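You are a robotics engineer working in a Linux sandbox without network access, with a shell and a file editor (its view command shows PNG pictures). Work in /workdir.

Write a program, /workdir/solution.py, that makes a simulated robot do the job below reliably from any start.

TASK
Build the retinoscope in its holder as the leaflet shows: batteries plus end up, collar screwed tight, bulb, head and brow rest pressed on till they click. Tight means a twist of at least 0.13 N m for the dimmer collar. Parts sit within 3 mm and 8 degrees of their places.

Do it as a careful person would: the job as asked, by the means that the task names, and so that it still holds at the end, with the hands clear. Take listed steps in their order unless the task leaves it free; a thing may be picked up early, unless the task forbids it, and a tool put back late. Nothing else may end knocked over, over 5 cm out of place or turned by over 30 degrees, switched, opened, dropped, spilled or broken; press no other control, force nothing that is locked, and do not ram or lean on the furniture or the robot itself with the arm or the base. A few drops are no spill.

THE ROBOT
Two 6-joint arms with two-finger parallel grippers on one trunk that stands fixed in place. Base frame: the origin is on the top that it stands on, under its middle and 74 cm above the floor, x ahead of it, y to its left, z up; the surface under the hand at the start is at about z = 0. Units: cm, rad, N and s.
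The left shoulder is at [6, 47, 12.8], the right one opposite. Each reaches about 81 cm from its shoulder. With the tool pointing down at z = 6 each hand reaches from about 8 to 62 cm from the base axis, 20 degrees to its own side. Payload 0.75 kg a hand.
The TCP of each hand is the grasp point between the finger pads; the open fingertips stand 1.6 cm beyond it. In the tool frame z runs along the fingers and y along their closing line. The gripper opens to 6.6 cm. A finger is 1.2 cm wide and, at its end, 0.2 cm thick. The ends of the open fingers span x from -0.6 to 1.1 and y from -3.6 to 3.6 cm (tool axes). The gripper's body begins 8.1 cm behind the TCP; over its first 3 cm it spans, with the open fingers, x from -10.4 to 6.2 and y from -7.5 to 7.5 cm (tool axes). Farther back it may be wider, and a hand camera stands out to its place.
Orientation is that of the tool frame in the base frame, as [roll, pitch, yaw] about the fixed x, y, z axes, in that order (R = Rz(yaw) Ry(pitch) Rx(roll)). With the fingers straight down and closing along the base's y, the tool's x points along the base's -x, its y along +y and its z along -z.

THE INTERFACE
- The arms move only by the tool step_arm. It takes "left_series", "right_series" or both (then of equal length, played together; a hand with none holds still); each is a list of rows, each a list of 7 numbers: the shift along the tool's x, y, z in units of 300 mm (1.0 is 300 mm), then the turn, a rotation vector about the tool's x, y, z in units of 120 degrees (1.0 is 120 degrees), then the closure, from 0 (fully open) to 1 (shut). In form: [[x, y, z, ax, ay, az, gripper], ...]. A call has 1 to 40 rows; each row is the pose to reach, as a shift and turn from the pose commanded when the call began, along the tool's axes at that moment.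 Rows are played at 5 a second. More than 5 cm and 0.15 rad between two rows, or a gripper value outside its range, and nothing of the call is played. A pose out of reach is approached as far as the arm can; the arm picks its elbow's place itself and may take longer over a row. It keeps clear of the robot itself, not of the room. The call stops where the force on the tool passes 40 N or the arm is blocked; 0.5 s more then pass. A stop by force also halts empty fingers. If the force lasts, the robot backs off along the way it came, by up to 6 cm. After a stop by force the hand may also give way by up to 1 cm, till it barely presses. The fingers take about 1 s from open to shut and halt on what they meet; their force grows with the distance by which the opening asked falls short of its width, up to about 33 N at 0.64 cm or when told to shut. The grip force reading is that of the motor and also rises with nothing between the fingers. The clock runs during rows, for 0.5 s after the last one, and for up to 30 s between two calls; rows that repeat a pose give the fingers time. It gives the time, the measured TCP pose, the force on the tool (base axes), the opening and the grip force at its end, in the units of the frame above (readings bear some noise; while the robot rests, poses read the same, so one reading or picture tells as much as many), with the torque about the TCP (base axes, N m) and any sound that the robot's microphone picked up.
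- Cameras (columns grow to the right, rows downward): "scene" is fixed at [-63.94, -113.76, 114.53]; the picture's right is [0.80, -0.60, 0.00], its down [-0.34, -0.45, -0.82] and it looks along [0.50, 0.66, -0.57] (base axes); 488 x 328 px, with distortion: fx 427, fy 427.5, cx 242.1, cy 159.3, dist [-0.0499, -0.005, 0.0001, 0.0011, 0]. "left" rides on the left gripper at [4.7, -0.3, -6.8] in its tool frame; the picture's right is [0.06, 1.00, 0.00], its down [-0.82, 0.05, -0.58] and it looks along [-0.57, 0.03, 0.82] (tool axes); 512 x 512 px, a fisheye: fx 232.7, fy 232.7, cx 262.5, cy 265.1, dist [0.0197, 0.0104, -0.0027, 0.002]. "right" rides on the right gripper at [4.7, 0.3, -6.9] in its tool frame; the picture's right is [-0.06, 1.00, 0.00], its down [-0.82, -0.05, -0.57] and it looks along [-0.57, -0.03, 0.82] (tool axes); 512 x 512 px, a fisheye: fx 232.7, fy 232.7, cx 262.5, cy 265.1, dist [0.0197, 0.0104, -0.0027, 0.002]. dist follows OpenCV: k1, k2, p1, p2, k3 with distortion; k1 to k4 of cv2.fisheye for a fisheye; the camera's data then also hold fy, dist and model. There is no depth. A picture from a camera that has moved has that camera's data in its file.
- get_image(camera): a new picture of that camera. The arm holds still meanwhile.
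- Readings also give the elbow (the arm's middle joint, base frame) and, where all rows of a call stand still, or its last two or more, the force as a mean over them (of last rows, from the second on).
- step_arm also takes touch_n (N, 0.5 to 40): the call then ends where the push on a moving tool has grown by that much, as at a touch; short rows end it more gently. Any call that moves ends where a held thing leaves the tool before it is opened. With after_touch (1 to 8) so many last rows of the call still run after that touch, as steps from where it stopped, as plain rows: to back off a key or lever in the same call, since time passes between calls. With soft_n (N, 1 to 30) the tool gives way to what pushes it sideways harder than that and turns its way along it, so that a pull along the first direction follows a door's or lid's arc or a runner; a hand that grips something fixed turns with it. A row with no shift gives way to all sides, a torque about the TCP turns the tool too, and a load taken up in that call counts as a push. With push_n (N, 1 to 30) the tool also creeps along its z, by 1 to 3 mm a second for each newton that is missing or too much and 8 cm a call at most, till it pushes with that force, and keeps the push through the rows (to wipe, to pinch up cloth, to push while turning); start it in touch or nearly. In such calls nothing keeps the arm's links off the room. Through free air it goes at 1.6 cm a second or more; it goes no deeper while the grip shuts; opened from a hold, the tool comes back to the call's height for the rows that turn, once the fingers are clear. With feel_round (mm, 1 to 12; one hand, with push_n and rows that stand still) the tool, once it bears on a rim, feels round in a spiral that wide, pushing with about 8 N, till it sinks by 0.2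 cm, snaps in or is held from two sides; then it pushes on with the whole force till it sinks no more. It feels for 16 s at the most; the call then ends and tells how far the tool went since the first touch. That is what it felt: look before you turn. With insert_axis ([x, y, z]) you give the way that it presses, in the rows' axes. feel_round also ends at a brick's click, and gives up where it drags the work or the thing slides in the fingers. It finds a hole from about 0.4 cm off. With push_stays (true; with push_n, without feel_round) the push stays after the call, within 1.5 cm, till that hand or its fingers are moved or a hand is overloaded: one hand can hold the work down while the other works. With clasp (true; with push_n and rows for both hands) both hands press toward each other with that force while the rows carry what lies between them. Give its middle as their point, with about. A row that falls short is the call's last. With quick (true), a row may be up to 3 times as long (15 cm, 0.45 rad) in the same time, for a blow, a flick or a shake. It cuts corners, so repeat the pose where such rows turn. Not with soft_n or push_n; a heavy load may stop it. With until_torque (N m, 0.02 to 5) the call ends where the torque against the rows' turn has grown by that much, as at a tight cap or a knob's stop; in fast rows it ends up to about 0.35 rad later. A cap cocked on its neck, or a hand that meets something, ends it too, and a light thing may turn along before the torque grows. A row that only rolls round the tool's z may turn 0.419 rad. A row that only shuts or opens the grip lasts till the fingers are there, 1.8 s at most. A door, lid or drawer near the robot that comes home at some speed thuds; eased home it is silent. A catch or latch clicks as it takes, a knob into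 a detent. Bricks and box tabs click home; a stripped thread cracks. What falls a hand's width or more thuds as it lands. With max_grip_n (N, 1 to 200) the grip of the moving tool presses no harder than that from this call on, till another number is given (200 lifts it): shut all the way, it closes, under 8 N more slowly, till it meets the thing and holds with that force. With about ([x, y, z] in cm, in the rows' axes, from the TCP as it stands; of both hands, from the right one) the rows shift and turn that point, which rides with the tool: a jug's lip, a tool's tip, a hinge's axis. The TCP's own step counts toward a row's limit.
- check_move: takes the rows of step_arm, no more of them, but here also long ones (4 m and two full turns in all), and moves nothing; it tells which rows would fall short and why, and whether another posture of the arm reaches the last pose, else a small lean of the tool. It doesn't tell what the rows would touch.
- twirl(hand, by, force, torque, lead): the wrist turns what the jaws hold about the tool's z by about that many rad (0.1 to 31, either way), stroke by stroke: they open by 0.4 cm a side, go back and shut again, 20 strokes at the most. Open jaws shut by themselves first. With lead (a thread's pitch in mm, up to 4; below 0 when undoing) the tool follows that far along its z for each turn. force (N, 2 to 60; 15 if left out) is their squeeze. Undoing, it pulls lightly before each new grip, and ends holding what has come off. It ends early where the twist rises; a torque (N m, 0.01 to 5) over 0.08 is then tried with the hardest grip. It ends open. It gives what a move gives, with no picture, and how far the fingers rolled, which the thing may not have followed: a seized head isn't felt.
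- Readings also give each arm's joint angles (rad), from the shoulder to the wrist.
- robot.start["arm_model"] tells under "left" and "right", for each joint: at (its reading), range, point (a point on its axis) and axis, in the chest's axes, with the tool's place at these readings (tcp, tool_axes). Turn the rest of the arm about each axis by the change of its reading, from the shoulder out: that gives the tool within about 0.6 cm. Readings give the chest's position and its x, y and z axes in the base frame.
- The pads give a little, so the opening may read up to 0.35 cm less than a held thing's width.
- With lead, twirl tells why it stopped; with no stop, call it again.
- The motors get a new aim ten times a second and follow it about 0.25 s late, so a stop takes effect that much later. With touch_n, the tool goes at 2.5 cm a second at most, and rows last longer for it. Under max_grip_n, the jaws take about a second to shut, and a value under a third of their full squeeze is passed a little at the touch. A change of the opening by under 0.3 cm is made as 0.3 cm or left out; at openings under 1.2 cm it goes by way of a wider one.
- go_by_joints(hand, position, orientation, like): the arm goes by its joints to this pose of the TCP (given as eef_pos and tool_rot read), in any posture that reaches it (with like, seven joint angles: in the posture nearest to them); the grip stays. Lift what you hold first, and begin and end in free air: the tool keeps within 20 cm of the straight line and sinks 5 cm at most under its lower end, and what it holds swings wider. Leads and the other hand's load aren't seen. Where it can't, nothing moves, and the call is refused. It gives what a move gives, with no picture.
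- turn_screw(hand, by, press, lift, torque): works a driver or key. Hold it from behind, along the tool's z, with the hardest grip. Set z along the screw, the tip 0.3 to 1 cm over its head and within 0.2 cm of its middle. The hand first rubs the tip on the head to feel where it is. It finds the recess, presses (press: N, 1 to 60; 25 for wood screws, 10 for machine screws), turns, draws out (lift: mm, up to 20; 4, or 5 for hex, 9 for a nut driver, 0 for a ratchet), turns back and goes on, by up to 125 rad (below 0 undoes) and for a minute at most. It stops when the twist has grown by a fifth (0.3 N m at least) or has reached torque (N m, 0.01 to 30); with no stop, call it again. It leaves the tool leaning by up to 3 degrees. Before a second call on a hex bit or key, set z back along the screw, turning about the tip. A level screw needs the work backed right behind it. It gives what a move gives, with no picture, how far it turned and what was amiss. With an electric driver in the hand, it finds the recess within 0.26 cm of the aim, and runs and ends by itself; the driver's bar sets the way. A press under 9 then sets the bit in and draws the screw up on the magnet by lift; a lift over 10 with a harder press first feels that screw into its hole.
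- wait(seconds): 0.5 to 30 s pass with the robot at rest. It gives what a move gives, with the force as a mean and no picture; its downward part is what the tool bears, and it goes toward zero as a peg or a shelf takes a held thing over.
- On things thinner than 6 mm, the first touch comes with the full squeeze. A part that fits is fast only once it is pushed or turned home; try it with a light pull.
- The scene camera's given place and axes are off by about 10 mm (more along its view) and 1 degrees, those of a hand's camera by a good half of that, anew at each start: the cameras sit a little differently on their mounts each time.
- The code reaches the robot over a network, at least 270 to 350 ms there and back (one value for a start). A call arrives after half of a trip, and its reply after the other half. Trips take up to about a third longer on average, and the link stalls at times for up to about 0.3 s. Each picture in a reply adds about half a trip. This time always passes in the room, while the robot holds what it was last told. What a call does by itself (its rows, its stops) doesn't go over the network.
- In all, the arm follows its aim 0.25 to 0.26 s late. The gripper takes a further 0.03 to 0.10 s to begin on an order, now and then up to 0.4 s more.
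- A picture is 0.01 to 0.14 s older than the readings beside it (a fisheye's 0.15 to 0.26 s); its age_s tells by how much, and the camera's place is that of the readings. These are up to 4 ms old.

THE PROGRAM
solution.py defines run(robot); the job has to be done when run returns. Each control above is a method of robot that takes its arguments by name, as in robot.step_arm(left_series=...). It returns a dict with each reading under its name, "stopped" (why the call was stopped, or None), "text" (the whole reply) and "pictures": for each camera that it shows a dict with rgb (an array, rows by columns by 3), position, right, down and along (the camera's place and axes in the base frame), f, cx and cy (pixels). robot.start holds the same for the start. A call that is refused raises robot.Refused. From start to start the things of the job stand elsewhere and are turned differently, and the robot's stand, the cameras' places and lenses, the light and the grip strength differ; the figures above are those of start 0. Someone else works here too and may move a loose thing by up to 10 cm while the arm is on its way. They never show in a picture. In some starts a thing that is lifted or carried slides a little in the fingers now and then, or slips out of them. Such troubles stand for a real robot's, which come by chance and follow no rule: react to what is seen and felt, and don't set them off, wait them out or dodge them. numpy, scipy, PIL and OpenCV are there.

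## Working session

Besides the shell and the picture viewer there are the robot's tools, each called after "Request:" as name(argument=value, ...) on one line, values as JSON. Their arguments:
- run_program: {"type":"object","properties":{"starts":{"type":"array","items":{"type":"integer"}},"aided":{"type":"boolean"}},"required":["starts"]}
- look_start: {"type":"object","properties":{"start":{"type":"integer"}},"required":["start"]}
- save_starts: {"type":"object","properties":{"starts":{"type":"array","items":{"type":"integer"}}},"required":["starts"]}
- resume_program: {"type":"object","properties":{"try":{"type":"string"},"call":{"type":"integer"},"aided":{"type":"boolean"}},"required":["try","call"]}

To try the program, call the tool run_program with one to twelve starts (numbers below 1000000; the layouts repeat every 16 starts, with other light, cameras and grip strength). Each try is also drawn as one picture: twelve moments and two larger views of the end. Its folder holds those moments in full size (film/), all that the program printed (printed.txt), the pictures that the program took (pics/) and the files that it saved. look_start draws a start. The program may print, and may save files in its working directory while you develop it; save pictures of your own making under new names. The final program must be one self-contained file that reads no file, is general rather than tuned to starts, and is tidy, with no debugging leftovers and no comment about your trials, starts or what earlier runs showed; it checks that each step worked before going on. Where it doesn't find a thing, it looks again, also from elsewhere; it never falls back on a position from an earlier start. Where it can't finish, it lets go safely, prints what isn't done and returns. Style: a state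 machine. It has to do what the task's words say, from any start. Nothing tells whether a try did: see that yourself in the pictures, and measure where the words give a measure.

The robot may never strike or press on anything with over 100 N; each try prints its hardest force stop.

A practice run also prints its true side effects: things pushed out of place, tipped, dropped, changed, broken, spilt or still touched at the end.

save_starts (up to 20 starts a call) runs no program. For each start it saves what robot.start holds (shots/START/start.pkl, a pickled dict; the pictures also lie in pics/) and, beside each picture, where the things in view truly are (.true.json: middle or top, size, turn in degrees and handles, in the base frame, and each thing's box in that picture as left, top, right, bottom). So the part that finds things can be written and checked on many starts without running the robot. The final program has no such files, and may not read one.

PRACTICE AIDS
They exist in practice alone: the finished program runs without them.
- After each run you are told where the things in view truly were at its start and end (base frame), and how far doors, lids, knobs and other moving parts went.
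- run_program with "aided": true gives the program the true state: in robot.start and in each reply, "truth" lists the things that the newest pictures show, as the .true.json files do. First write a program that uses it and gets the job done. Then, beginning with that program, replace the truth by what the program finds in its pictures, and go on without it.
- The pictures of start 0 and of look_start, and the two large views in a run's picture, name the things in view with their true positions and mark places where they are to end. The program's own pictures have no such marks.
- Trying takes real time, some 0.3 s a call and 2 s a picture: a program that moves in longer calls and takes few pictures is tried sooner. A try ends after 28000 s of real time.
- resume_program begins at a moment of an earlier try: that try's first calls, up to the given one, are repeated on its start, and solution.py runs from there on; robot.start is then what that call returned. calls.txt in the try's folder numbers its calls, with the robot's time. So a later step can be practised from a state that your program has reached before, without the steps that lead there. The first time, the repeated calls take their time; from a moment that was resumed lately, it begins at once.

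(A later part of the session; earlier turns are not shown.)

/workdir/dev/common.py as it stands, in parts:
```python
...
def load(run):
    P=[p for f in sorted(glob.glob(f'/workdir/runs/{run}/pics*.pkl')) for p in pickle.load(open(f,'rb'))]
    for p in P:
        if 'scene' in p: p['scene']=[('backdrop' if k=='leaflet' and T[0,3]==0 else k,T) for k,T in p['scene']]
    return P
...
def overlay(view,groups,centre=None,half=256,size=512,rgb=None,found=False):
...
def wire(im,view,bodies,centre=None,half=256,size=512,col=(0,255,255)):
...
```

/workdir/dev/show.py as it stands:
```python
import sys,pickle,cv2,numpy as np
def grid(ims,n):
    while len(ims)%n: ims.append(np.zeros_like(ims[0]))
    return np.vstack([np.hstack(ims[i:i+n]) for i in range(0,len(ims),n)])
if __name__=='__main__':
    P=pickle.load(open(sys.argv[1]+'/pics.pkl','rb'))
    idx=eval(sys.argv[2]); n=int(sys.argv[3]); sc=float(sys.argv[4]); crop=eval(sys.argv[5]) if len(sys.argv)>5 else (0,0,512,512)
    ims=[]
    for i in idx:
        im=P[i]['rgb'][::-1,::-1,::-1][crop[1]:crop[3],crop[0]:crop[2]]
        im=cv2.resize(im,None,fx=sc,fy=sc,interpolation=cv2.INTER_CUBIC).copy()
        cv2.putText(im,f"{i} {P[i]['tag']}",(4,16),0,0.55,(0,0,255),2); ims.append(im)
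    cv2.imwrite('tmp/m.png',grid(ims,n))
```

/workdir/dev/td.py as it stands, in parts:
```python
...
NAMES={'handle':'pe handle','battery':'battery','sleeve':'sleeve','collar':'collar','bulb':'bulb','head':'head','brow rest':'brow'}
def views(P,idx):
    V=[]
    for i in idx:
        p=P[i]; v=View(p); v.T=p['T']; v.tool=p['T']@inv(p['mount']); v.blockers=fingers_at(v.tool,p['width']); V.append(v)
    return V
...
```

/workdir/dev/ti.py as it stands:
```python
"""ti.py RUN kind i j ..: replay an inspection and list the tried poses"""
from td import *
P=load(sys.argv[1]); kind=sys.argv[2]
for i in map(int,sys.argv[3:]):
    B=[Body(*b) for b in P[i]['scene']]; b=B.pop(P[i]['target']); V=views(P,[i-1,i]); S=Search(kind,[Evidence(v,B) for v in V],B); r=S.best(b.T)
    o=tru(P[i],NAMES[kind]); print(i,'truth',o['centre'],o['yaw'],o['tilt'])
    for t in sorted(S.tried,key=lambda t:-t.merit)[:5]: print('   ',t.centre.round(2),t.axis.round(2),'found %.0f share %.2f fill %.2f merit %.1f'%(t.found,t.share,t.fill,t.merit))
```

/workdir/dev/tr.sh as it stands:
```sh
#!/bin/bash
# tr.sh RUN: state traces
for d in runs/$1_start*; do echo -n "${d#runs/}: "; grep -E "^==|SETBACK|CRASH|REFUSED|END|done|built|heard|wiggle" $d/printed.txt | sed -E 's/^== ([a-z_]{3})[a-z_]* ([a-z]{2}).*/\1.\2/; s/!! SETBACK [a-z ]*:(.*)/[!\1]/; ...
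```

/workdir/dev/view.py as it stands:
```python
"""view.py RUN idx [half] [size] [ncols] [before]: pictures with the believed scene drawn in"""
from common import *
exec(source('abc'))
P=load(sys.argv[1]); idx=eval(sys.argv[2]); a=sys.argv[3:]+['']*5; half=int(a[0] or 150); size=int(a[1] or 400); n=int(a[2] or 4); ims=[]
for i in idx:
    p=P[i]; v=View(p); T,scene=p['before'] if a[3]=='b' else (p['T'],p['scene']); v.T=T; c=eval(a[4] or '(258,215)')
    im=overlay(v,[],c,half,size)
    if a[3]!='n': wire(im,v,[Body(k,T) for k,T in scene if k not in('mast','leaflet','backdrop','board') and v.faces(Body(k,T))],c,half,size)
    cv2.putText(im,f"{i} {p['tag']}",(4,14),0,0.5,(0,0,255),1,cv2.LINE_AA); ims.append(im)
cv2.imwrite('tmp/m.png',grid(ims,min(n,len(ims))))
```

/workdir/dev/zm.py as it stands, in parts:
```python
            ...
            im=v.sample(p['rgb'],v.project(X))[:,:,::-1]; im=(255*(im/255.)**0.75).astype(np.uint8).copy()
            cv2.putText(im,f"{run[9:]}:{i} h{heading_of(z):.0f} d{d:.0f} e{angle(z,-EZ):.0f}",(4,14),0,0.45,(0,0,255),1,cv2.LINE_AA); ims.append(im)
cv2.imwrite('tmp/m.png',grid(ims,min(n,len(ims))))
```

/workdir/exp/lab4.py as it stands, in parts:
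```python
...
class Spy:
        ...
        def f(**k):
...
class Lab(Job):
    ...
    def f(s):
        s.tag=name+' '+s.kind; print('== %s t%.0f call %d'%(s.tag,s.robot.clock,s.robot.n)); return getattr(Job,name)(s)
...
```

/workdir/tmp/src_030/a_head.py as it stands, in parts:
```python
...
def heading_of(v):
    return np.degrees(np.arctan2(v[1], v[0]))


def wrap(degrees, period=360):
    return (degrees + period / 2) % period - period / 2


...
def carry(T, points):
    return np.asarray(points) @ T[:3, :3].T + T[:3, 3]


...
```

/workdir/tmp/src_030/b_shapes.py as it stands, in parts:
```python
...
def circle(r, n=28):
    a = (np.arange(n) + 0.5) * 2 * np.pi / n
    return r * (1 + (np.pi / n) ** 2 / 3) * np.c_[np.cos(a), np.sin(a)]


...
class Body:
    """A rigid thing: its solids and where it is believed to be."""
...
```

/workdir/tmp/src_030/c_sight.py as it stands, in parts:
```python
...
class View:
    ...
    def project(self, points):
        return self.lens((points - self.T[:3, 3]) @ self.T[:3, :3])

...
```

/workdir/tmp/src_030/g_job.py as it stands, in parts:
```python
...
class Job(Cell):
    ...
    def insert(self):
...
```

```bash
cd /workdir; bash dev/tr.sh 030 700; ls -la runs/030_start33
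```

```text
030_start32: sea.ha HA-stage HA ~ chk BA chk BA ~ chk CO chk scr.co BU chk pre.bu <snap> chk SL chk HE-stage HE ~ chk pre.he <snap> chk BR-stage BR ~ chk pre.br <snap> chk The retinoscope is built. END t1452 

030_start33: sea.ha HA ~ chk BA ~ chk BA-stage BA ~ chk CO ~~~~~~~~ chk [! not seen on the instrument] sea.co CO ~ chk scr.co BU-stage BU <snap> chk SL ~ chk HE-stage loc.he pic.he [! not held as it should be] rec.he sea.he HE-stage HE chk pre.he <snap> chk BR-stage BR ~ chk pre.br <snap> chk The retinoscope is built. END t1926 

030_start34: sea.ha HA ~ chk BA ~ chk BA ~ chk CO ~~ chk scr.co BU <snap> chk SL ~ chk HE-stage HE ~ chk str.he chk pre.he <snap> chk BR-stage BR ~ chk pre.br <snap> chk The retinoscope is built. END t1361 

030_start37: sea.ha HA ~~~ chk BA ~ chk BA ~ chk CO chk scr.co BU chk pre.bu [! no click] chk pre.bu <snap> chk SL ~ chk HE chk pre.he <snap> chk BR chk pre.br <snap> chk The retinoscope is built. END t1223 

030_start38: sea.ha loc.ha pic.ha [! no way to take it] rec.ha sea.ha HA-stage loc.ha [! not where it was] sea.ha loc.ha [! not where it was] sea.ha loc.ha [! not where it was] sea.ha loc.ha [! not where it was] sea.ha loc.ha [! not where it was] sea.ha [! not seen on the table] sea.ha [! not seen on the table] sea.ha loc.ha [! not where it was] sea.ha loc.ha [! not where it was] sea.ha loc.ha [! not where it was] sea.ha loc.ha [! not where it was] sea.ha [! not seen on the table] sea.ha loc.ha [! not where it was] Not done: handle, battery, battery, collar, bulb, sleeve, head, brow rest END t1300 

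030_start39: sea.ha HA-stage HA ~ chk BA ~~ chk BA ~~ chk CO chk scr.co BU <snap> chk SL ~ chk HE ~ chk str.he chk pre.he <snap> chk BR-stage BR ~ chk pre.br <snap> chk The retinoscope is built. END t1421 

030_start40: sea.ha HA-stage HA ~~ chk BA-stage BA ~ chk BA ~ chk CO chk scr.co BU ~ <snap> chk SL ~ chk HE-stage HE ~ chk pre.he <snap> chk BR-stage BR chk pre.br <snap> chk The retinoscope is built. END t1556 

030_start41: sea.ha HA ~ chk BA ~ chk BA ~ chk loc.co pic.co [! the fingers did not get round it] rec.co sea.co CO ~ chk scr.co BU <snap> chk SL ~ chk HE chk pre.he <snap> chk BR-stage BR ~~~~~~~~ chk pre.br <snap> chk The retinoscope is built. END t1415 

030_start42: sea.ha HA ~~ chk BA ~ chk BA ~ chk CO chk scr.co BU ~ <snap> chk SL ~ chk HE ~ chk pre.he <snap> chk BR-stage loc.br [! no free way for the right hand] rec.br sea.br BR chk pre.br <snap> chk The retinoscope is built. END t1292 

030_start43: sea.ha HA ~ chk BA ~ chk BA ~ chk CO chk scr.co loc.bu pic.bu [! not held as it should be] rec.bu sea.bu BU <snap> ~ chk SL ~ chk HE ~ chk pre.he <snap> chk BR-stage BR ~~ chk pre.br <snap> chk The retinoscope is built. END t1323 

030_start44: sea.ha HA ~ chk BA ~ chk BA ~ chk CO ~ chk scr.co BU-stage BU <snap> chk SL ~ chk HE ~ chk pre.he <snap> chk BR-stage BR chk pre.br <snap> chk The retinoscope is built. END t1267 

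030_start46: sea.ha HA ~ chk BA ~ chk BA ~ chk CO ~ chk scr.co BU <snap> chk SL ~ chk HE ~ chk pre.he <snap> chk loc.br [! not where it was] sea.br [! not seen on the table] sea.br BR chk pre.br <snap> chk The retinoscope is built. END t1252 

total 104836
drwxr-xr-x   4 agent agent     4096 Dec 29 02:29 .
drwxr-xr-x 104 agent agent     4096 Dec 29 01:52 ..
-rw-r--r--   1 agent agent    17235 Jan  1  1970 calls.txt
drwxr-xr-x   2 agent agent     4096 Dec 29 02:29 film
-rw-r--r--   1 agent agent  1579711 Jan  1  1970 film.png
drwxr-xr-x   2 agent agent    12288 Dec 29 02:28 pics
-rw-r--r--   1 agent agent 31750673 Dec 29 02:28 pics00.pkl
-rw-r--r--   1 agent agent 31749245 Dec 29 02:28 pics01.pkl
-rw-r--r--   1 agent agent 31745964 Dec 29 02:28 pics02.pkl
-rw-r--r--   1 agent agent 10316226 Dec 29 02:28 pics03.pkl
-rw-r--r--   1 agent agent    27536 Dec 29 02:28 printed.txt
-rw-r--r--   1 agent agent   121278 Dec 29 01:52 solution.py
```

```bash
cd /workdir; head -c 7000 runs/030_start38/printed.txt | cut -c1-190
```

```text
== search handle t0 call 0
  marks afresh True True [0.51 0.50]
  marks [14.0 -14.8 1.4] y-89 [20.9 11.2 1.7] y-102 gauge [-0.51  0.02 -0.02]
  parts sleeve [13.9 -8.8 2.3] t0 0.53 | battery [11.1 -14.3 3.3] t0 0.47 | battery [14.0 -20.9 3.4] t2 0.51 | collar [20.0 -14.7 2.3] t0 0.37 | handle [30.0 -7.0 1.6] t90 0.35 | bulb [5.1 -
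== locate handle t50 call 24
  #10 r arm 0.09/0.3 marks [0.54 0.26] w6.59
  #11 r arm 0.09/0.2 marks [0.62 0.55] w6.59
  found 0.43 0.22 handle [29.9 -6.6 1.6] y97 t90 /y84 t90 err [0.31 0.21 0.01]
== pick handle t86 call 28
!! SETBACK handle: no way to take it
== recover handle t86 call 28
== search handle t105 call 31
  marks afresh False True [0.49 0.49]
  marks [14.0 -14.8 1.4] y-89 [21.0 11.2 1.7] y-102 gauge [-0.41  0.03 -0.02]
  parts sleeve [14.0 -8.8 2.3] t0 0.54 | battery [11.1 -14.3 3.3] t0 0.50 | battery [14.1 -20.8 3.3] t0 0.39 | head [20.1 -20.7 4.2] t0 0.52 | collar [20.0 -14.7 2.3] t0 0.52 | bulb [5.1 -12
== locate handle t148 call 49
  #20 r arm 0.11/0.2 marks [0.53 0.00] w6.59
  #21 r arm 0.05/0.2 marks [0.72 0.55] w6.59
  found 0.28 0.13 handle [28.9 -6.9 1.2] y168 t85 /y84 t90 err [-0.76 -0.11 -0.33]
== pick handle t174 call 53
  leg r 3/45->-58/-39 w3.2 c1.6 stage t0 [10 18]
  #22 r arm 0.12/0.1 marks [0.47 0.63] w4.49
     refit 0.16/0.2 0.25 handle [29.1 -6.9 1.3] y168 t85 /y84 t90 err [-0.61 -0.15 -0.32]
     approach [-0.01 0.09 -0.05] 0.3
     glide [0.03 0.03 0.08] 0.3 F[-2 -5 4]
== carry handle t212 call 70
  #23 r arm 0.10/0.1 marks [0.68 0.00] w3.18
     mv 0.13/0.7 sup 14 0.14 handle [29.0 -7.0 5.2] y170 t85 /y101 t90 err [-0.82 -0.02 -0.28]
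  #24 r arm 0.13/0.1 marks [0.27 0.39] w3.18
     mv 0.12/0.2 sup 16 0.15 handle [10.1 18.0 8.4] y120 t1 /y119 t174 err [-0.40 0.16 0.87]
     height 3.04 rise 0.00
== set_down handle t220 call 73
     approach [0.05 0.28 0.54] 0.9
     glide [0.02 0.28 1.17] 1.4 F[1 -0 13]
== locate handle t240 call 83
  #25 l arm 0.30/0.2 marks [0.61 0.43] w6.59
  #26 l arm 0.13/0.2 marks [0.00 0.40] w6.59
  not found handle [10.0 18.0 5.4] y119 t0
!! SETBACK handle: not where it was
== search handle t264 call 89
  marks afresh False True [0.47 0.50]
  marks [14.0 -14.8 1.4] y-89 [21.0 11.2 1.7] y-102 gauge [-0.44  0.03 -0.02]
  parts sleeve [13.9 -8.7 2.3] t0 0.54 | battery [14.1 -20.8 3.3] t0 0.49 | battery [11.1 -14.3 3.3] t0 0.50 | head [20.1 -20.7 4.2] t0 0.42 | collar [20.0 -14.7 2.3] t0 0.38 | handle [10.8 
== locate handle t310 call 107
  #35 l arm 0.17/0.3 marks [0.59 0.43] w6.59
  #36 l arm 0.09/0.1 marks [0.00 0.41] w6.59
  not found handle [10.8 17.3 5.4] y-179 t180
!! SETBACK handle: not where it was
== search handle t355 call 113
  marks afresh False True [0.46 0.44]
  marks [14.0 -14.7 1.4] y-89 [21.0 11.3 1.7] y-102 gauge [-0.43  0.11 -0.02]
  parts sleeve [13.9 -8.7 2.3] t0 0.52 | battery [11.1 -14.2 3.3] t0 0.49 | battery [14.0 -20.7 3.3] t0 0.46 | head [20.1 -20.6 4.2] t0 0.44 | collar [20.0 -14.7 2.3] t0 0.39 | bulb [5.1 -12
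== locate handle t399 call 128
  #44 l arm 0.09/0.2 marks [0.61 0.43] w6.59
  #45 l arm 0.07/0.1 marks [0.00 0.41] w6.59
  not found handle [10.8 17.5 5.4] y59 t180
!! SETBACK handle: not where it was
== search handle t444 call 134
  marks afresh False True [0.47 0.54]
  marks [14.0 -14.7 1.4] y-89 [20.9 11.3 1.7] y-102 gauge [-0.45  0.08 -0.02]
  parts sleeve [13.9 -8.7 2.3] t0 0.46 | battery [14.0 -20.7 3.3] t0 0.44 | battery [11.1 -14.2 3.3] t0 0.47 | head [20.1 -20.6 4.2] t0 0.55 | collar [20.0 -14.6 2.3] t0 0.37 | bulb [5.1 -12
== locate handle t498 call 151
  #54 r arm 0.14/0.2 marks [0.68 0.00] w6.57
  #55 r arm 0.08/0.3 marks [0.54 0.47] w6.57
  not found handle [43.1 -33.9 6.1] y40 t161
!! SETBACK handle: not where it was
== search handle t542 call 156
  marks afresh False True [0.48 0.47]
  marks [14.0 -14.7 1.4] y-89 [21.0 11.3 1.7] y-102 gauge [-0.43  0.08 -0.02]
  parts sleeve [13.9 -8.7 2.3] t0 0.47 | battery [11.1 -14.2 3.3] t0 0.51 | battery [14.0 -20.7 3.3] t0 0.45 | head [20.1 -20.6 4.2] t0 0.51 | collar [20.0 -14.6 2.3] t0 0.49 | handle [10.8 
== locate handle t581 call 170
  #62 l arm 0.16/0.2 marks [0.59 0.43] w6.59
  #63 l arm 0.05/0.2 marks [0.00 0.41] w6.59
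  not found handle [10.8 17.4 5.4] y-60 t180
!! SETBACK handle: not where it was
== search handle t628 call 176
  marks afresh False True [0.46 0.48]
  marks [14.0 -14.7 1.4] y-89 [21.0 11.2 1.7] y-102 gauge [-0.42  0.02 -0.02]
  parts sleeve [14.0 -8.7 2.3] t0 0.46 | battery [11.1 -14.2 3.3] t0 0.50 | battery [14.1 -20.7 3.3] t0 0.43 | head [20.1 -20.6 4.2] t0 0.46 | bulb [5.1 -12.0 1.4] t90 0.44 | collar [20.0 -1
!! SETBACK handle: not seen on the table
== search handle t672 call 193
  marks afresh False True [0.40 0.49]
  marks [14.0 -14.7 1.4] y-89 [21.0 11.2 1.7] y-102 gauge [-0.42  0.   -0.02]
  parts sleeve [13.9 -8.7 2.3] t0 0.46 | battery [11.1 -14.2 3.3] t0 0.51 | battery [14.1 -20.7 3.4] t0 0.44 | head [20.0 -20.6 4.2] t0 0.45 | collar [20.0 -14.6 2.3] t0 0.33 | bulb [5.1 -12
!! SETBACK handle: not seen on the table
== search handle t746 call 209
  marks afresh False True [0.45 0.49]
  marks [14.0 -14.8 1.4] y-89 [21.0 11.3 1.7] y-102 gauge [-0.41  0.08 -0.02]
  parts sleeve [14.0 -8.7 2.3] t0 0.51 | battery [11.1 -14.2 3.3] t0 0.50 | battery [14.1 -20.7 3.3] t0 0.46 | head [20.1 -20.7 4.2] t0 0.42 | collar [20.0 -14.7 2.3] t0 0.40 | handle [10.8 
== locate handle t822 call 227
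  #87 l arm 0.16/0.3 marks [0.60 0.42] w6.59
  #88 l arm 0.07/0.2 marks [0.00 0.41] w6.59
  not found handle [10.8 17.4 5.4] y120 t180
!! SETBACK handle: not where it was
== search handle t859 call 233
  marks afresh False True [0.45 0.52]
  marks [14.1 -14.7 1.4] y-89 [21.0 11.3 1.7] y-102 gauge [-0.37  0.08 -0.02]
  parts sleeve [14.0 -8.7 2.3] t0 0.42 | battery [11.1 -14.2 3.3] t0 0.44 | battery [14.1 -20.6 3.3] t0 0.45 | head [20.1 -20.6 4.2] t0 0.41 | collar [20.1 -14.6 2.3] t0 0.40 | handle [10.9 
== locate handle t903 call 248
  #96 l arm 0.16/0.3 marks [0.60 0.43] w6.59
  #97 l arm 0.06/0.1 marks [0.00 0.42] w6.59
  not found handle [10.9 17.4 5.4] y63 t180
!! SETBACK handle: not where it was
== search handle t939 call 254
  marks afresh False True [0.42 0.51]
  marks [14.1 -14.8 1.4] y-89 [21.0 11.2 1.7] y-102 gauge [-0.38  0.02 -0.02]
  parts sleeve [14.0 -8.8 2.3] t0 0.44 | battery [14.1 -20.7 3.3] t0 0.49 | battery [11.1 -14.3 3.3] t0 0.50 
```

```bash
cd /workdir; export OMP_NUM_THREADS=1 OPENBLAS_NUM_THREADS=1; python3 dev/view.py 030_start38 "3,7,10,11,20,21,22,23,24,25,26,36" 200 400 4 a "(256,256)"; grep "parts" runs/030_start38/printed.txt | head -2
```

```text
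  parts sleeve [13.9 -8.8 2.3] t0 0.53 | battery [11.1 -14.3 3.3] t0 0.47 | battery [14.0 -20.9 3.4] t2 0.51 | collar [20.0 -14.7 2.3] t0 0.37 | handle [30.0 -7.0 1.6] t90 0.35 | bulb [5.1 -12.1 1.4] t90 0.64 | head [20.4 -20.7 4.2] t5 0.54 | brow rest [8.0 -20.5 1.7] t0 0.50 |
  parts sleeve [14.0 -8.8 2.3] t0 0.54 | battery [11.1 -14.3 3.3] t0 0.50 | battery [14.1 -20.8 3.3] t0 0.39 | head [20.1 -20.7 4.2] t0 0.52 | collar [20.0 -14.7 2.3] t0 0.52 | bulb [5.1 -12.1 1.3] t89 0.54 | brow rest [29.5 -6.4 0.7] t3 0.38 | handle [28.8 -7.8 2.1] t92 0.33 |
```

View /workdir/tmp/m.png

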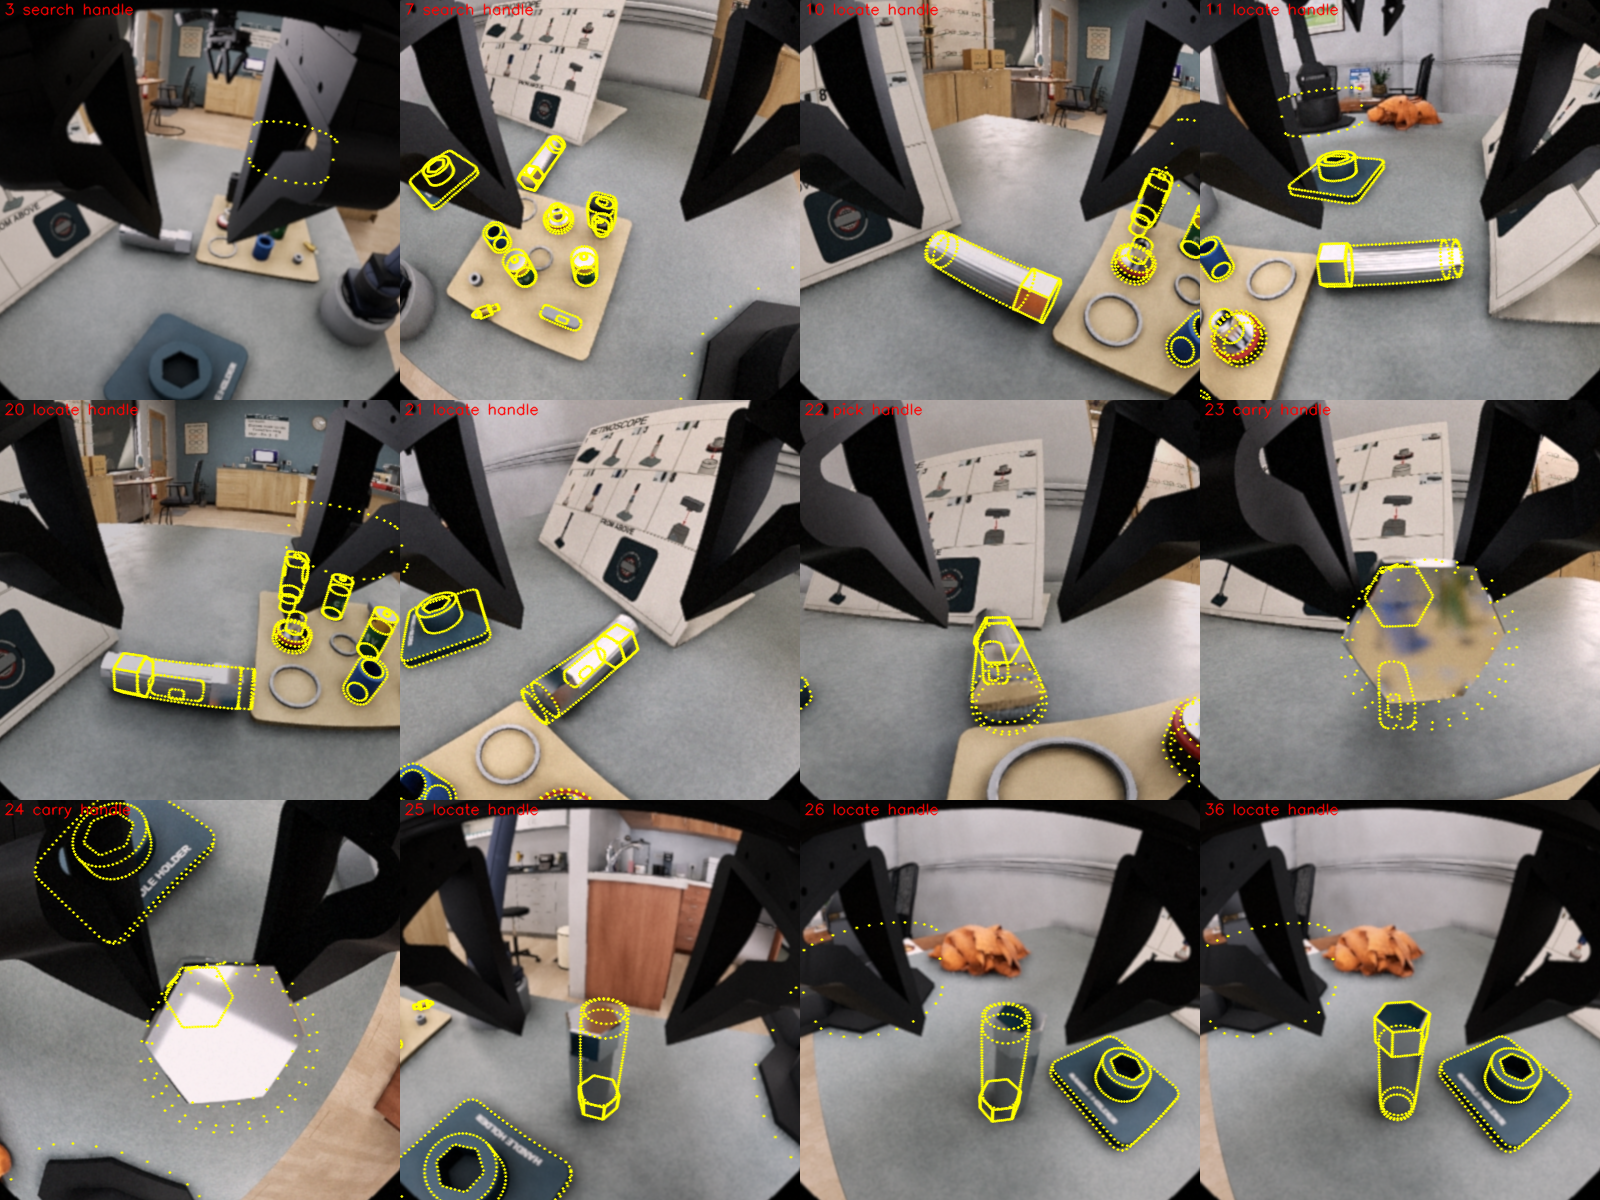

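```bash
cd /workdir; export OMP_NUM_THREADS=1 OPENBLAS_NUM_THREADS=1; sed -i "s/o=tru(P\[i\],NAMES\[kind\]); print(i,'truth',o\['centre'\],o\['yaw'\],o\['tilt'\])/print(i,'truth',[(o['centre'],o['yaw'],o['tilt']) for o in truth(P,[i-1,i]) if NAMES[kind] in o['name']],'-> share %.2f fill %.2f'%(r.share,r.fill))/" dev/ti.py; python3 dev/ti.py 030_start38 handle 11 21 26 36; cat dev/tp.py
```

```text
11 truth [([30.1, -6.8, 1.6], 84.0, 90)] -> share 0.43 fill 0.22
    [29.9  -6.57  1.59] [ 0.99  0.11 -0.  ] found 91 share 0.43 fill 0.22 merit 76.0
    [28.92 -6.61  1.6 ] [-0.98  0.17 -0.  ] found 45 share 0.21 fill 0.21 merit 34.4
    [28.97 -6.54  1.6 ] [ 0.98 -0.19 -0.  ] found 39 share 0.19 fill 0.21 merit 34.1
21 truth [([30.1, -6.8, 1.6], 84.0, 90)] -> share 0.38 fill 0.08
    [29.98 -6.59  1.58] [ 0.99  0.11 -0.  ] found 73 share 0.38 fill 0.08 merit 44.6
    [28.93 -6.91  1.24] [-1.   -0.07  0.08] found 56 share 0.28 fill 0.13 merit 33.9
    [28.99 -6.7   1.59] [ 0.99  0.11 -0.  ] found 58 share 0.29 fill 0.09 merit 31.0
    [30.05 -6.9   1.13] [-0.99 -0.15 -0.02] found 55 share 0.27 fill 0.14 merit 30.3
    [29.12 -6.68  1.56] [-0.99 -0.12  0.  ] found 53 share 0.25 fill 0.10 merit 26.4
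26 truth [] -> share 0.27 fill -0.04
    [-2.11 11.06  5.15] [-0.   -0.01 -1.  ] found 24 share 0.23 fill 0.01 merit 8.0
    [-2.7  10.96  5.4 ] [ 0. -0. -1.] found 16 share 0.17 fill 0.08 merit 5.8
    [-2.91 10.81  5.65] [-0.05 -0.01  1.  ] found 20 share 0.20 fill 0.06 merit 5.2
    [-2.47 11.27  5.82] [-0.01  0.05  1.  ] found 13 share 0.11 fill 0.11 merit 3.4
    [1.91 5.31 5.54] [0.06 0.18 0.98] found 8 share 0.24 fill 0.00 merit 2.8
36 truth [] -> share 0.33 fill -0.03
    [10.71 17.35  5.37] [ 0.  0. -1.] found 68 share 0.33 fill -0.03 merit 26.1
    [0.51 4.2  6.18] [ 0.09  0.08 -0.99] found 12 share 0.31 fill 0.00 merit 4.9
    [0.53 4.24 5.97] [-0.03 -0.05  1.  ] found 10 share 0.25 fill 0.00 merit 3.6
    [-2.56 11.08  6.31] [-0.18  0.13 -0.98] found 11 share 0.14 fill -0.21 merit 3.4
    [24.65 17.58  6.47] [-0.05 -0.   -1.  ] found 3 share 0.07 fill -0.20 merit 1.7
from cal import *
exec(source('ef'))
HOME={'handle':(1.2,2.2),'battery':(9.8,2.2),'collar':(11.3,0.7),'bulb':(13.0,1.0),'sleeve':(12.4,3.8),'head':(14.0,2.3),'brow rest':(20.2,0.6)}
def text(l):
    P=l.start@l.grasp; Q=l.goal@l.grasp; f=lambda T:'%4d/%3d'%(heading_of(cross(T[:3,1],EZ)),np.degrees(np.arctan2(-T[2,0],-T[2,2])))
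    return '%s %s->%s w%.1f c%.1f'%(l.hand.name[0],f(P),f(Q),l.width,l.cost)+' tight'*(l.play<1)
def layout(n): return [Body(k,T) for k,T in pickle.load(open('tmp/lay%d.pkl'%n,'rb'))]
if __name__=='__main__':
 kinds=[a for a in sys.argv[1:] if not a.isdigit()]
 for n in [int(a)%16 for a in sys.argv[1:] if a.isdigit()]:
    H=list(hands_for(f'start{n}').values()); B=layout(n); holder=B[1]; fixed=[Body('mast',pose()),Body('backdrop',pose())]+[Body('pedestal',pose(h.shoulder*[1,1,0])) for h in H]
    for kind in ('handle','battery','battery','collar','bulb','sleeve','head','brow rest'):
        part=[b for b in B if b.kind==kind and not hasattr(b,'done')][0]; z,entry=HOME[kind]; t=time.time(); goal=holder.T@pose([0,0,z])
        if not kinds or kind in kinds:
          l=plan(H,part,twins(kind,goal),entry,fixed+[b for b in B if b is not part])
          if kinds or l is None or not l.final or l.cost>5: print(' '.join(('%d %s t%d %.0fs '%(n,kind,angle(part.axis,EZ),time.time()-t)+('NONE' if l is None else text(l)+('' if l.final else '  THEN t%d '%angle(l.goal[:3,2],EZ)+(text(l.then) if l.then else 'stuck')))).split()),flush=True)
        part.T=goal if kind!='battery' else shifted(goal,[0,0,-4]); part.done=1
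```

```bash
cd /workdir; for s in 32 33 34 37 39 40 41 42 43 44 46; do echo -n "$s: "; grep -E "^  ends|^== (locate|carry|check) brow" runs/030_start$s/printed.txt | awk '/^==/{printf "%s: ",substr($2,1,3); next} {my=""; for(i=1;i<=NF;i++){ if($i ~ /^y-?[0-9]+$/) my=substr($i,2); if($i ~ /^\/y/) ty=substr($i,3)}; d=(my-ty+720)%360; printf "%s%s%s ", $2, ($5=="FLIPPED"?"F":""), (d>90&&d<270?"(WRONG)":"")}'; echo; done; grep -h "found.*head" runs/030_*/printed.txt | cut -c1-110
```

```text
32: loc: +211 car: +730 -156 loc: +187 car: -188 -319 che: +206 che: 
33: loc: +23 car: -664F(WRONG) +550(WRONG) loc: +16(WRONG) car: +435(WRONG) -413(WRONG) che: -86(WRONG) che: 
34: loc: +200 car: +587 +316 loc: +54 car: +94 +114 che: +118 che: 
37: loc: -118F car: -261 +345 +409 che: +74 che: 
39: loc: +12 car: +251 +241 loc: +24 car: +685 +6 che: +223 che: 
40: loc: -27F car: +410 +187 loc: +85 car: +842 +97 che: +162 che: 
41: loc: +74 car: +514 +222 loc: +89 car: +1117 -202 che: +85 che: 
42: loc: +217 car: -314 -3F(WRONG) -68F loc: loc: +102 car: +79 -38 +193 che: +78 che: 
43: loc: +315 car: +352 -678 loc: +112 car: -151 -309 che: +206 che: 
44: loc: -66F car: +1625 +935 loc: -24 car: -593 +45 che: -36 che: 
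46: loc: loc: +85 car: +300 +266 che: +219 che: 
  found 0.48 0.53 head [10.0 -12.8 2.0] y-168 t92 /y-168 t92 err [0.10 -0.07 -0.01]
  found 0.44 0.74 head [28.9 17.9 1.0] y149 t92 /y150 t92 err [-0.05 0.03 -0.19]
  found 0.43 0.55 head [5.3 -13.0 1.9] y65 t91 /y66 t90 err [-0.07 0.05 -0.06]
  found 0.55 0.73 head [30.2 8.1 1.1] y-179 t92 /y-178 t92 err [0.07 -0.04 -0.11]
  found 0.54 0.74 head [39.4 5.9 1.1] y-169 t92 /y-169 t92 err [0.04 -0.14 -0.08]
  found 0.58 0.74 head [10.1 18.0 1.0] y-89 t92 /y-90 t92 err [-0.01 0.06 -0.19]
  found 0.56 0.64 head [19.5 -24.2 2.1] y108 t92 /y108 t92 err [0.53 -0.11 0.09]
  found 0.58 0.68 head [27.8 -3.0 1.1] y149 t92 /y149 t92 err [0.20 0.04 -0.09]
  found 0.47 0.66 head [4.7 -21.7 1.9] y-46 t100 /y-48 t102 err [0.21 -0.03 0.08]
  found 0.40 0.40 head [21.6 -22.0 4.2] y-89 t0 /y-91 t0 err [-0.12 0.03 0.04]
  found 0.47 0.58 head [17.5 -20.9 2.0] y164 t92 /y165 t92 err [0.36 -0.12 0.03]
  found 0.48 0.65 head [28.3 -3.1 3.4] y-152 t0 /y-150 t0 err [0.14 0.17 -0.01]
  found 0.49 0.53 head [10.1 -19.7 2.0] y-178 t92 /y-177 t92 err [-0.06 0.00 0.04]
  found 0.45 0.42 head [19.0 -20.5 4.2] y-89 t0 /y-90 t0 err [0.21 0.05 0.03]
  found 0.37 0.48 head [21.0 -19.7 4.2] y88 t0 /y-92 t0 err [-0.02 0.02 0.03]
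  found 0.41 0.43 head [19.9 -29.3 4.2] y-85 t0 /y-86 t0 err [0.46 0.02 0.05]
  found 0.46 0.44 head [20.1 -19.7 4.2] y-88 t0 /y-88 t0 err [-0.06 0.03 0.04]
```

```bash
cd /workdir; export OMP_NUM_THREADS=1 OPENBLAS_NUM_THREADS=1; awk '/== locate head/,/== insert head/' runs/030_start43/printed.txt | cut -c1-150;  awk '/== locate brow/,/== insert brow/' runs/030_start33/printed.txt | cut -c1-150
```

```text
== locate head t904 call 381
  #70 r arm 0.04/0.1 marks [0.62 0.61] w6.60
  #71 r arm 0.14/0.2 marks [0.61 0.58] w6.60
  found 0.37 0.48 head [21.0 -19.7 4.2] y88 t0 /y-92 t0 err [-0.02 0.02 0.03]
== pick head t924 call 387
  leg r 178/30->31/30 w3.0 c1.0 final
  #72 r arm 0.16/0.2 marks [0.61 0.49] w4.30
     refit 0.05/0.5 0.39 head [21.0 -19.7 4.2] y89 t0 /y-92 t0 err [-0.00 -0.03 0.03]
     approach [-0.02 -0.02 -0.06] 0.3
     glide [0.13 0.01 -0.01] 0.3 F[2 1 4]
== carry head t946 call 399
  #73 r arm 0.17/0.2 marks [0.61 0.30] w2.90
     mv 0.04/0.9 sup 42 0.35 head [21.0 -19.8 8.7] y89 t0 /y-91 t1 err [-0.03 -0.07 0.09]
  #74 r arm 0.06/0.2 marks [0.00 0.43] w2.90
     mv 0.10/0.3 sup 48 0.39 head [21.8 10.0 21.8] y-58 t1 /y120 t1 err [0.05 -0.01 -0.08]
     mv 0.14/0.3 sup 24 0.41 sleeve [21.7 9.6 13.9] y-59 t0 /y-148 t0 err [0.11 -0.03 -0.10]
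     height 18.52 rise -0.12
== insert head t956 call 402
== locate brow rest t1628 call 693
  #117 r arm 0.16/0.2 marks [0.53 0.55] w6.58
  #118 r arm 0.07/0.2 marks [0.49 0.47] w6.58
  ends +23 sum 23 brow rest [12.5 -19.4 1.5] y-132 t90 /y-133 t90 err [-0.07 -0.00 0.03]
  found 0.41 0.40 brow rest [12.5 -19.4 1.5] y-132 t90 /y-133 t90 err [-0.07 -0.00 0.03]
== pick brow rest t1649 call 698
  leg l 137/-34->-62/55 w4.4 c4.0 final
  #119 l arm 0.11/0.2 marks [0.64 0.00] w5.69
     refit 0.01/0.1 0.47 brow rest [12.5 -19.4 1.5] y-132 t90 /y-133 t90 err [-0.08 0.00 0.03]
     approach [-0.08 -0.01 0.05] 0.2
     glide [-0.13 0.05 -0.05] 0.2 F[1 19 2]
== carry brow rest t1697 call 712
  #120 l arm 0.07/0.1 marks [0.65 0.00] w4.11
     mv 0.04/0.2 sup 25 0.55 brow rest [12.6 -19.3 5.0] y-132 t90 /y-133 t89 err [-0.13 0.07 0.06]
  ends -664 sum 77 FLIPPED brow rest [12.6 -19.3 5.0] y47 t90 /y-133 t89 err [-0.13 0.07 0.06]
  leg l 137/-35->90/-35 w4.3 c1.1 stage t89 [29 -15]
  #121 l arm 0.12/0.1 marks [0.62 0.02] w4.11
     mv 0.11/1.6 sup 21 0.45 brow rest [29.1 -14.0 3.4] y0 t92 /y-180 t89 err [-0.02 0.05 0.16]
     mv 0.00/0.0 sup 0 0.00 head [16.6 8.8 17.6] y27 t0 /y33 t0 err [0.01 -0.02 0.02]
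     height 3.47 rise 0.00
  ends +550 sum 177 brow rest [29.1 -14.0 3.4] y0 t92 /y-180 t89 err [-0.02 0.05 0.16]
== set_down brow rest t1718 call 716
     approach [0.09 0.05 0.09] 0.4
     glide [0.11 -0.04 0.44] 0.7 F[-1 2 7]
== locate brow rest t1740 call 726
  #122 r arm 0.07/0.2 marks [0.62 0.46] w6.58
  #123 r arm 0.18/0.2 marks [0.59 0.38] w6.58
  ends +16 sum 193 brow rest [29.5 -14.0 0.7] y0 t90 /y-179 t90 err [0.07 -0.10 0.03]
  found 0.40 0.50 brow rest [29.5 -14.0 0.7] y0 t90 /y-179 t90 err [0.07 -0.10 0.03]
== pick brow rest t1758 call 731
  leg r 89/-39->117/50 w4.4 c2.9 final
  #124 r arm 0.07/0.1 marks [0.50 0.22] w5.69
     refit 0.15/1.7 0.41 brow rest [29.3 -13.9 0.7] y1 t90 /y-179 t90 err [-0.08 -0.01 0.03]
     approach [0.10 0.14 0.11] 0.5
     glide [-0.01 0.00 -0.13] 0.3 F[7 16 -3]
== carry brow rest t1789 call 743
  #125 r arm 0.08/0.1 marks [0.54 0.00] w4.11
     mv 0.10/0.6 sup 16 0.36 brow rest [29.3 -14.1 5.0] y1 t90 /y-179 t90 err [-0.01 0.06 -0.04]
  ends +435 sum 293 brow rest [29.3 -14.1 5.0] y1 t90 /y-179 t90 err [-0.01 0.06 -0.04]
  #126 r arm 0.23/0.3 marks [0.00 0.45] w4.24
     mv 0.18/0.5 sup 22 0.49 brow rest [16.6 8.3 23.5] y27 t1 /y-152 t1 err [-0.05 0.16 -0.06]
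     mv 0.20/0.6 sup 28 0.39 head [16.6 8.9 17.5] y27 t1 /y33 t0 err [-0.00 0.14 -0.08]
     height 22.73 rise -0.11
  ends -413 sum 193 brow rest [16.6 8.3 23.5] y27 t1 /y-152 t1 err [-0.05 0.16 -0.06]
== insert brow rest t1800 call 746
```

```bash
cd /workdir; export OMP_NUM_THREADS=1 OPENBLAS_NUM_THREADS=1; cat > dev/zb.py <<'E'
"""zb.py kind tagword half(cm) size ncols wire RUN..: zooms on the target part"""
from td import *
kind,tag,half,size,n,wired=sys.argv[1],sys.argv[2],float(sys.argv[3]),int(sys.argv[4]),int(sys.argv[5]),int(sys.argv[6]); ims=[]
for run in sys.argv[7:]:
    run,_,only=run.partition(':'); P=load(run)
    for i,p in enumerate(P):
        if (i in eval('['+only+']') if only else p['tag']==tag+' '+kind) and p.get('target') is not None:
            v=views(P,[i])[0]; b=Body(*p['scene'][p['target']]); c=v.project(b.centre); h=half*v.f[0]/np.linalg.norm(b.centre-v.centre)
            im=overlay(v,[],c,h,size)
            if wired: wire(im,v,[b],c,h,size)
            o=[o for o in p['truth'] or [] if NAMES[kind] in o['name']]
            if o and kind in('head','brow rest'):
                s=1 if abs(wrap(heading_of(b.T[:3,0])-o[0]['yaw']))<90 else -1
                q=(c-v.project(carry(b.T,[2.8*s,0,1.2] if kind=='brow rest' else [0,-2.2*s,4.9])))*size/(2*h)+size/2; cv2.circle(im,tuple(int(x) for x in q),4,(0,0,255),-1)
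            cv2.putText(im,f"{run[9:]}:{i}",(4,14),0,0.5,(0,0,255),1,cv2.LINE_AA); ims.append(im)
cv2.imwrite('tmp/m.png',grid(ims,min(n,len(ims))))
E
python3 dev/zb.py "brow rest" carry 3.2 320 5 0 030_start32 030_start33 030_start37 030_start43 030_start44
```

```text
(no output)
```

View /workdir/tmp/m.png

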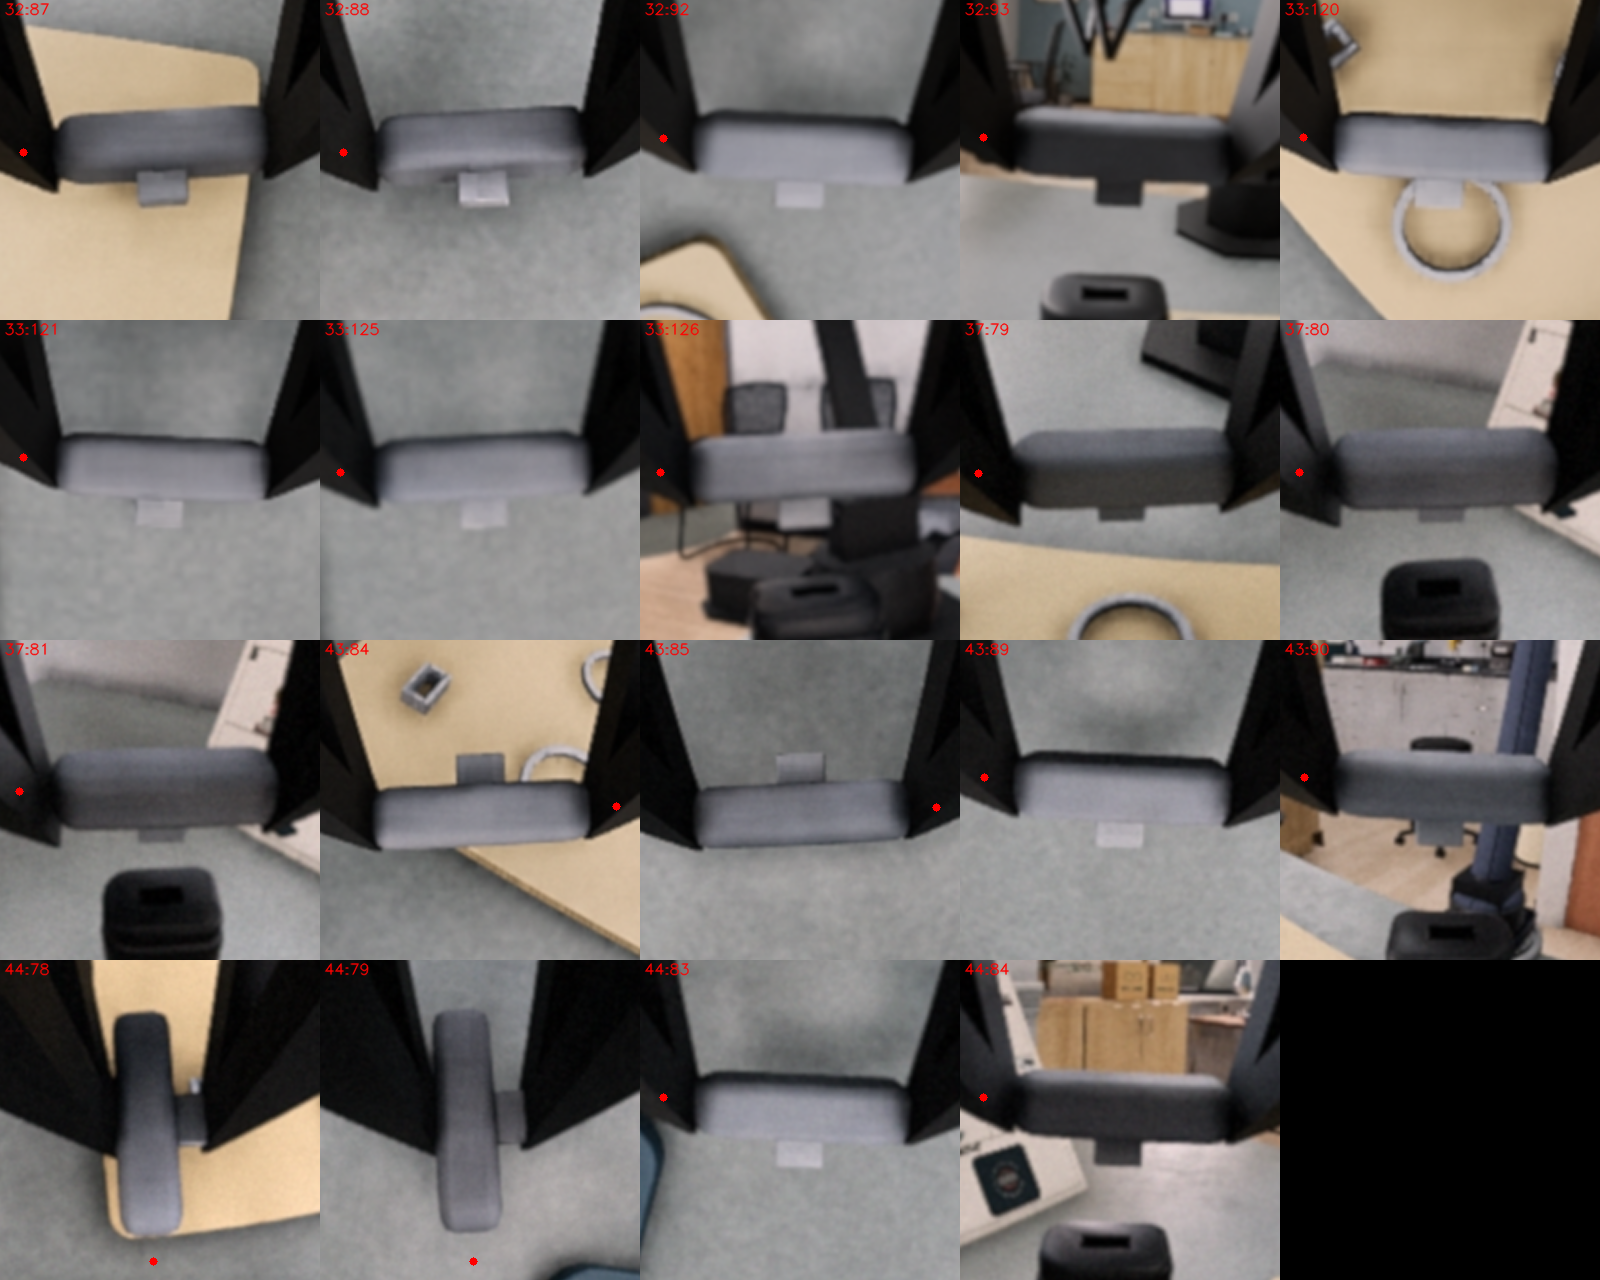

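```bash
cd /workdir; export OMP_NUM_THREADS=1 OPENBLAS_NUM_THREADS=1; python3 - <<'E'
import sys; sys.path.insert(0,'dev')
from common import *
out=[]
for s in (32,33,34,37,39,44,46,41):
    P=load('030_start%d'%s); idx=[i for i,p in enumerate(P) if p['tag'] in('check brow rest','press brow rest')][:3]; out.append('030_start%d:%s'%(s,','.join(map(str,idx))))
open('tmp/args.txt','w').write(' '.join(out))
E
python3 dev/zb.py "brow rest" check 3.0 266 6 0 $(cat tmp/args.txt)
```

```text
(no output)
```

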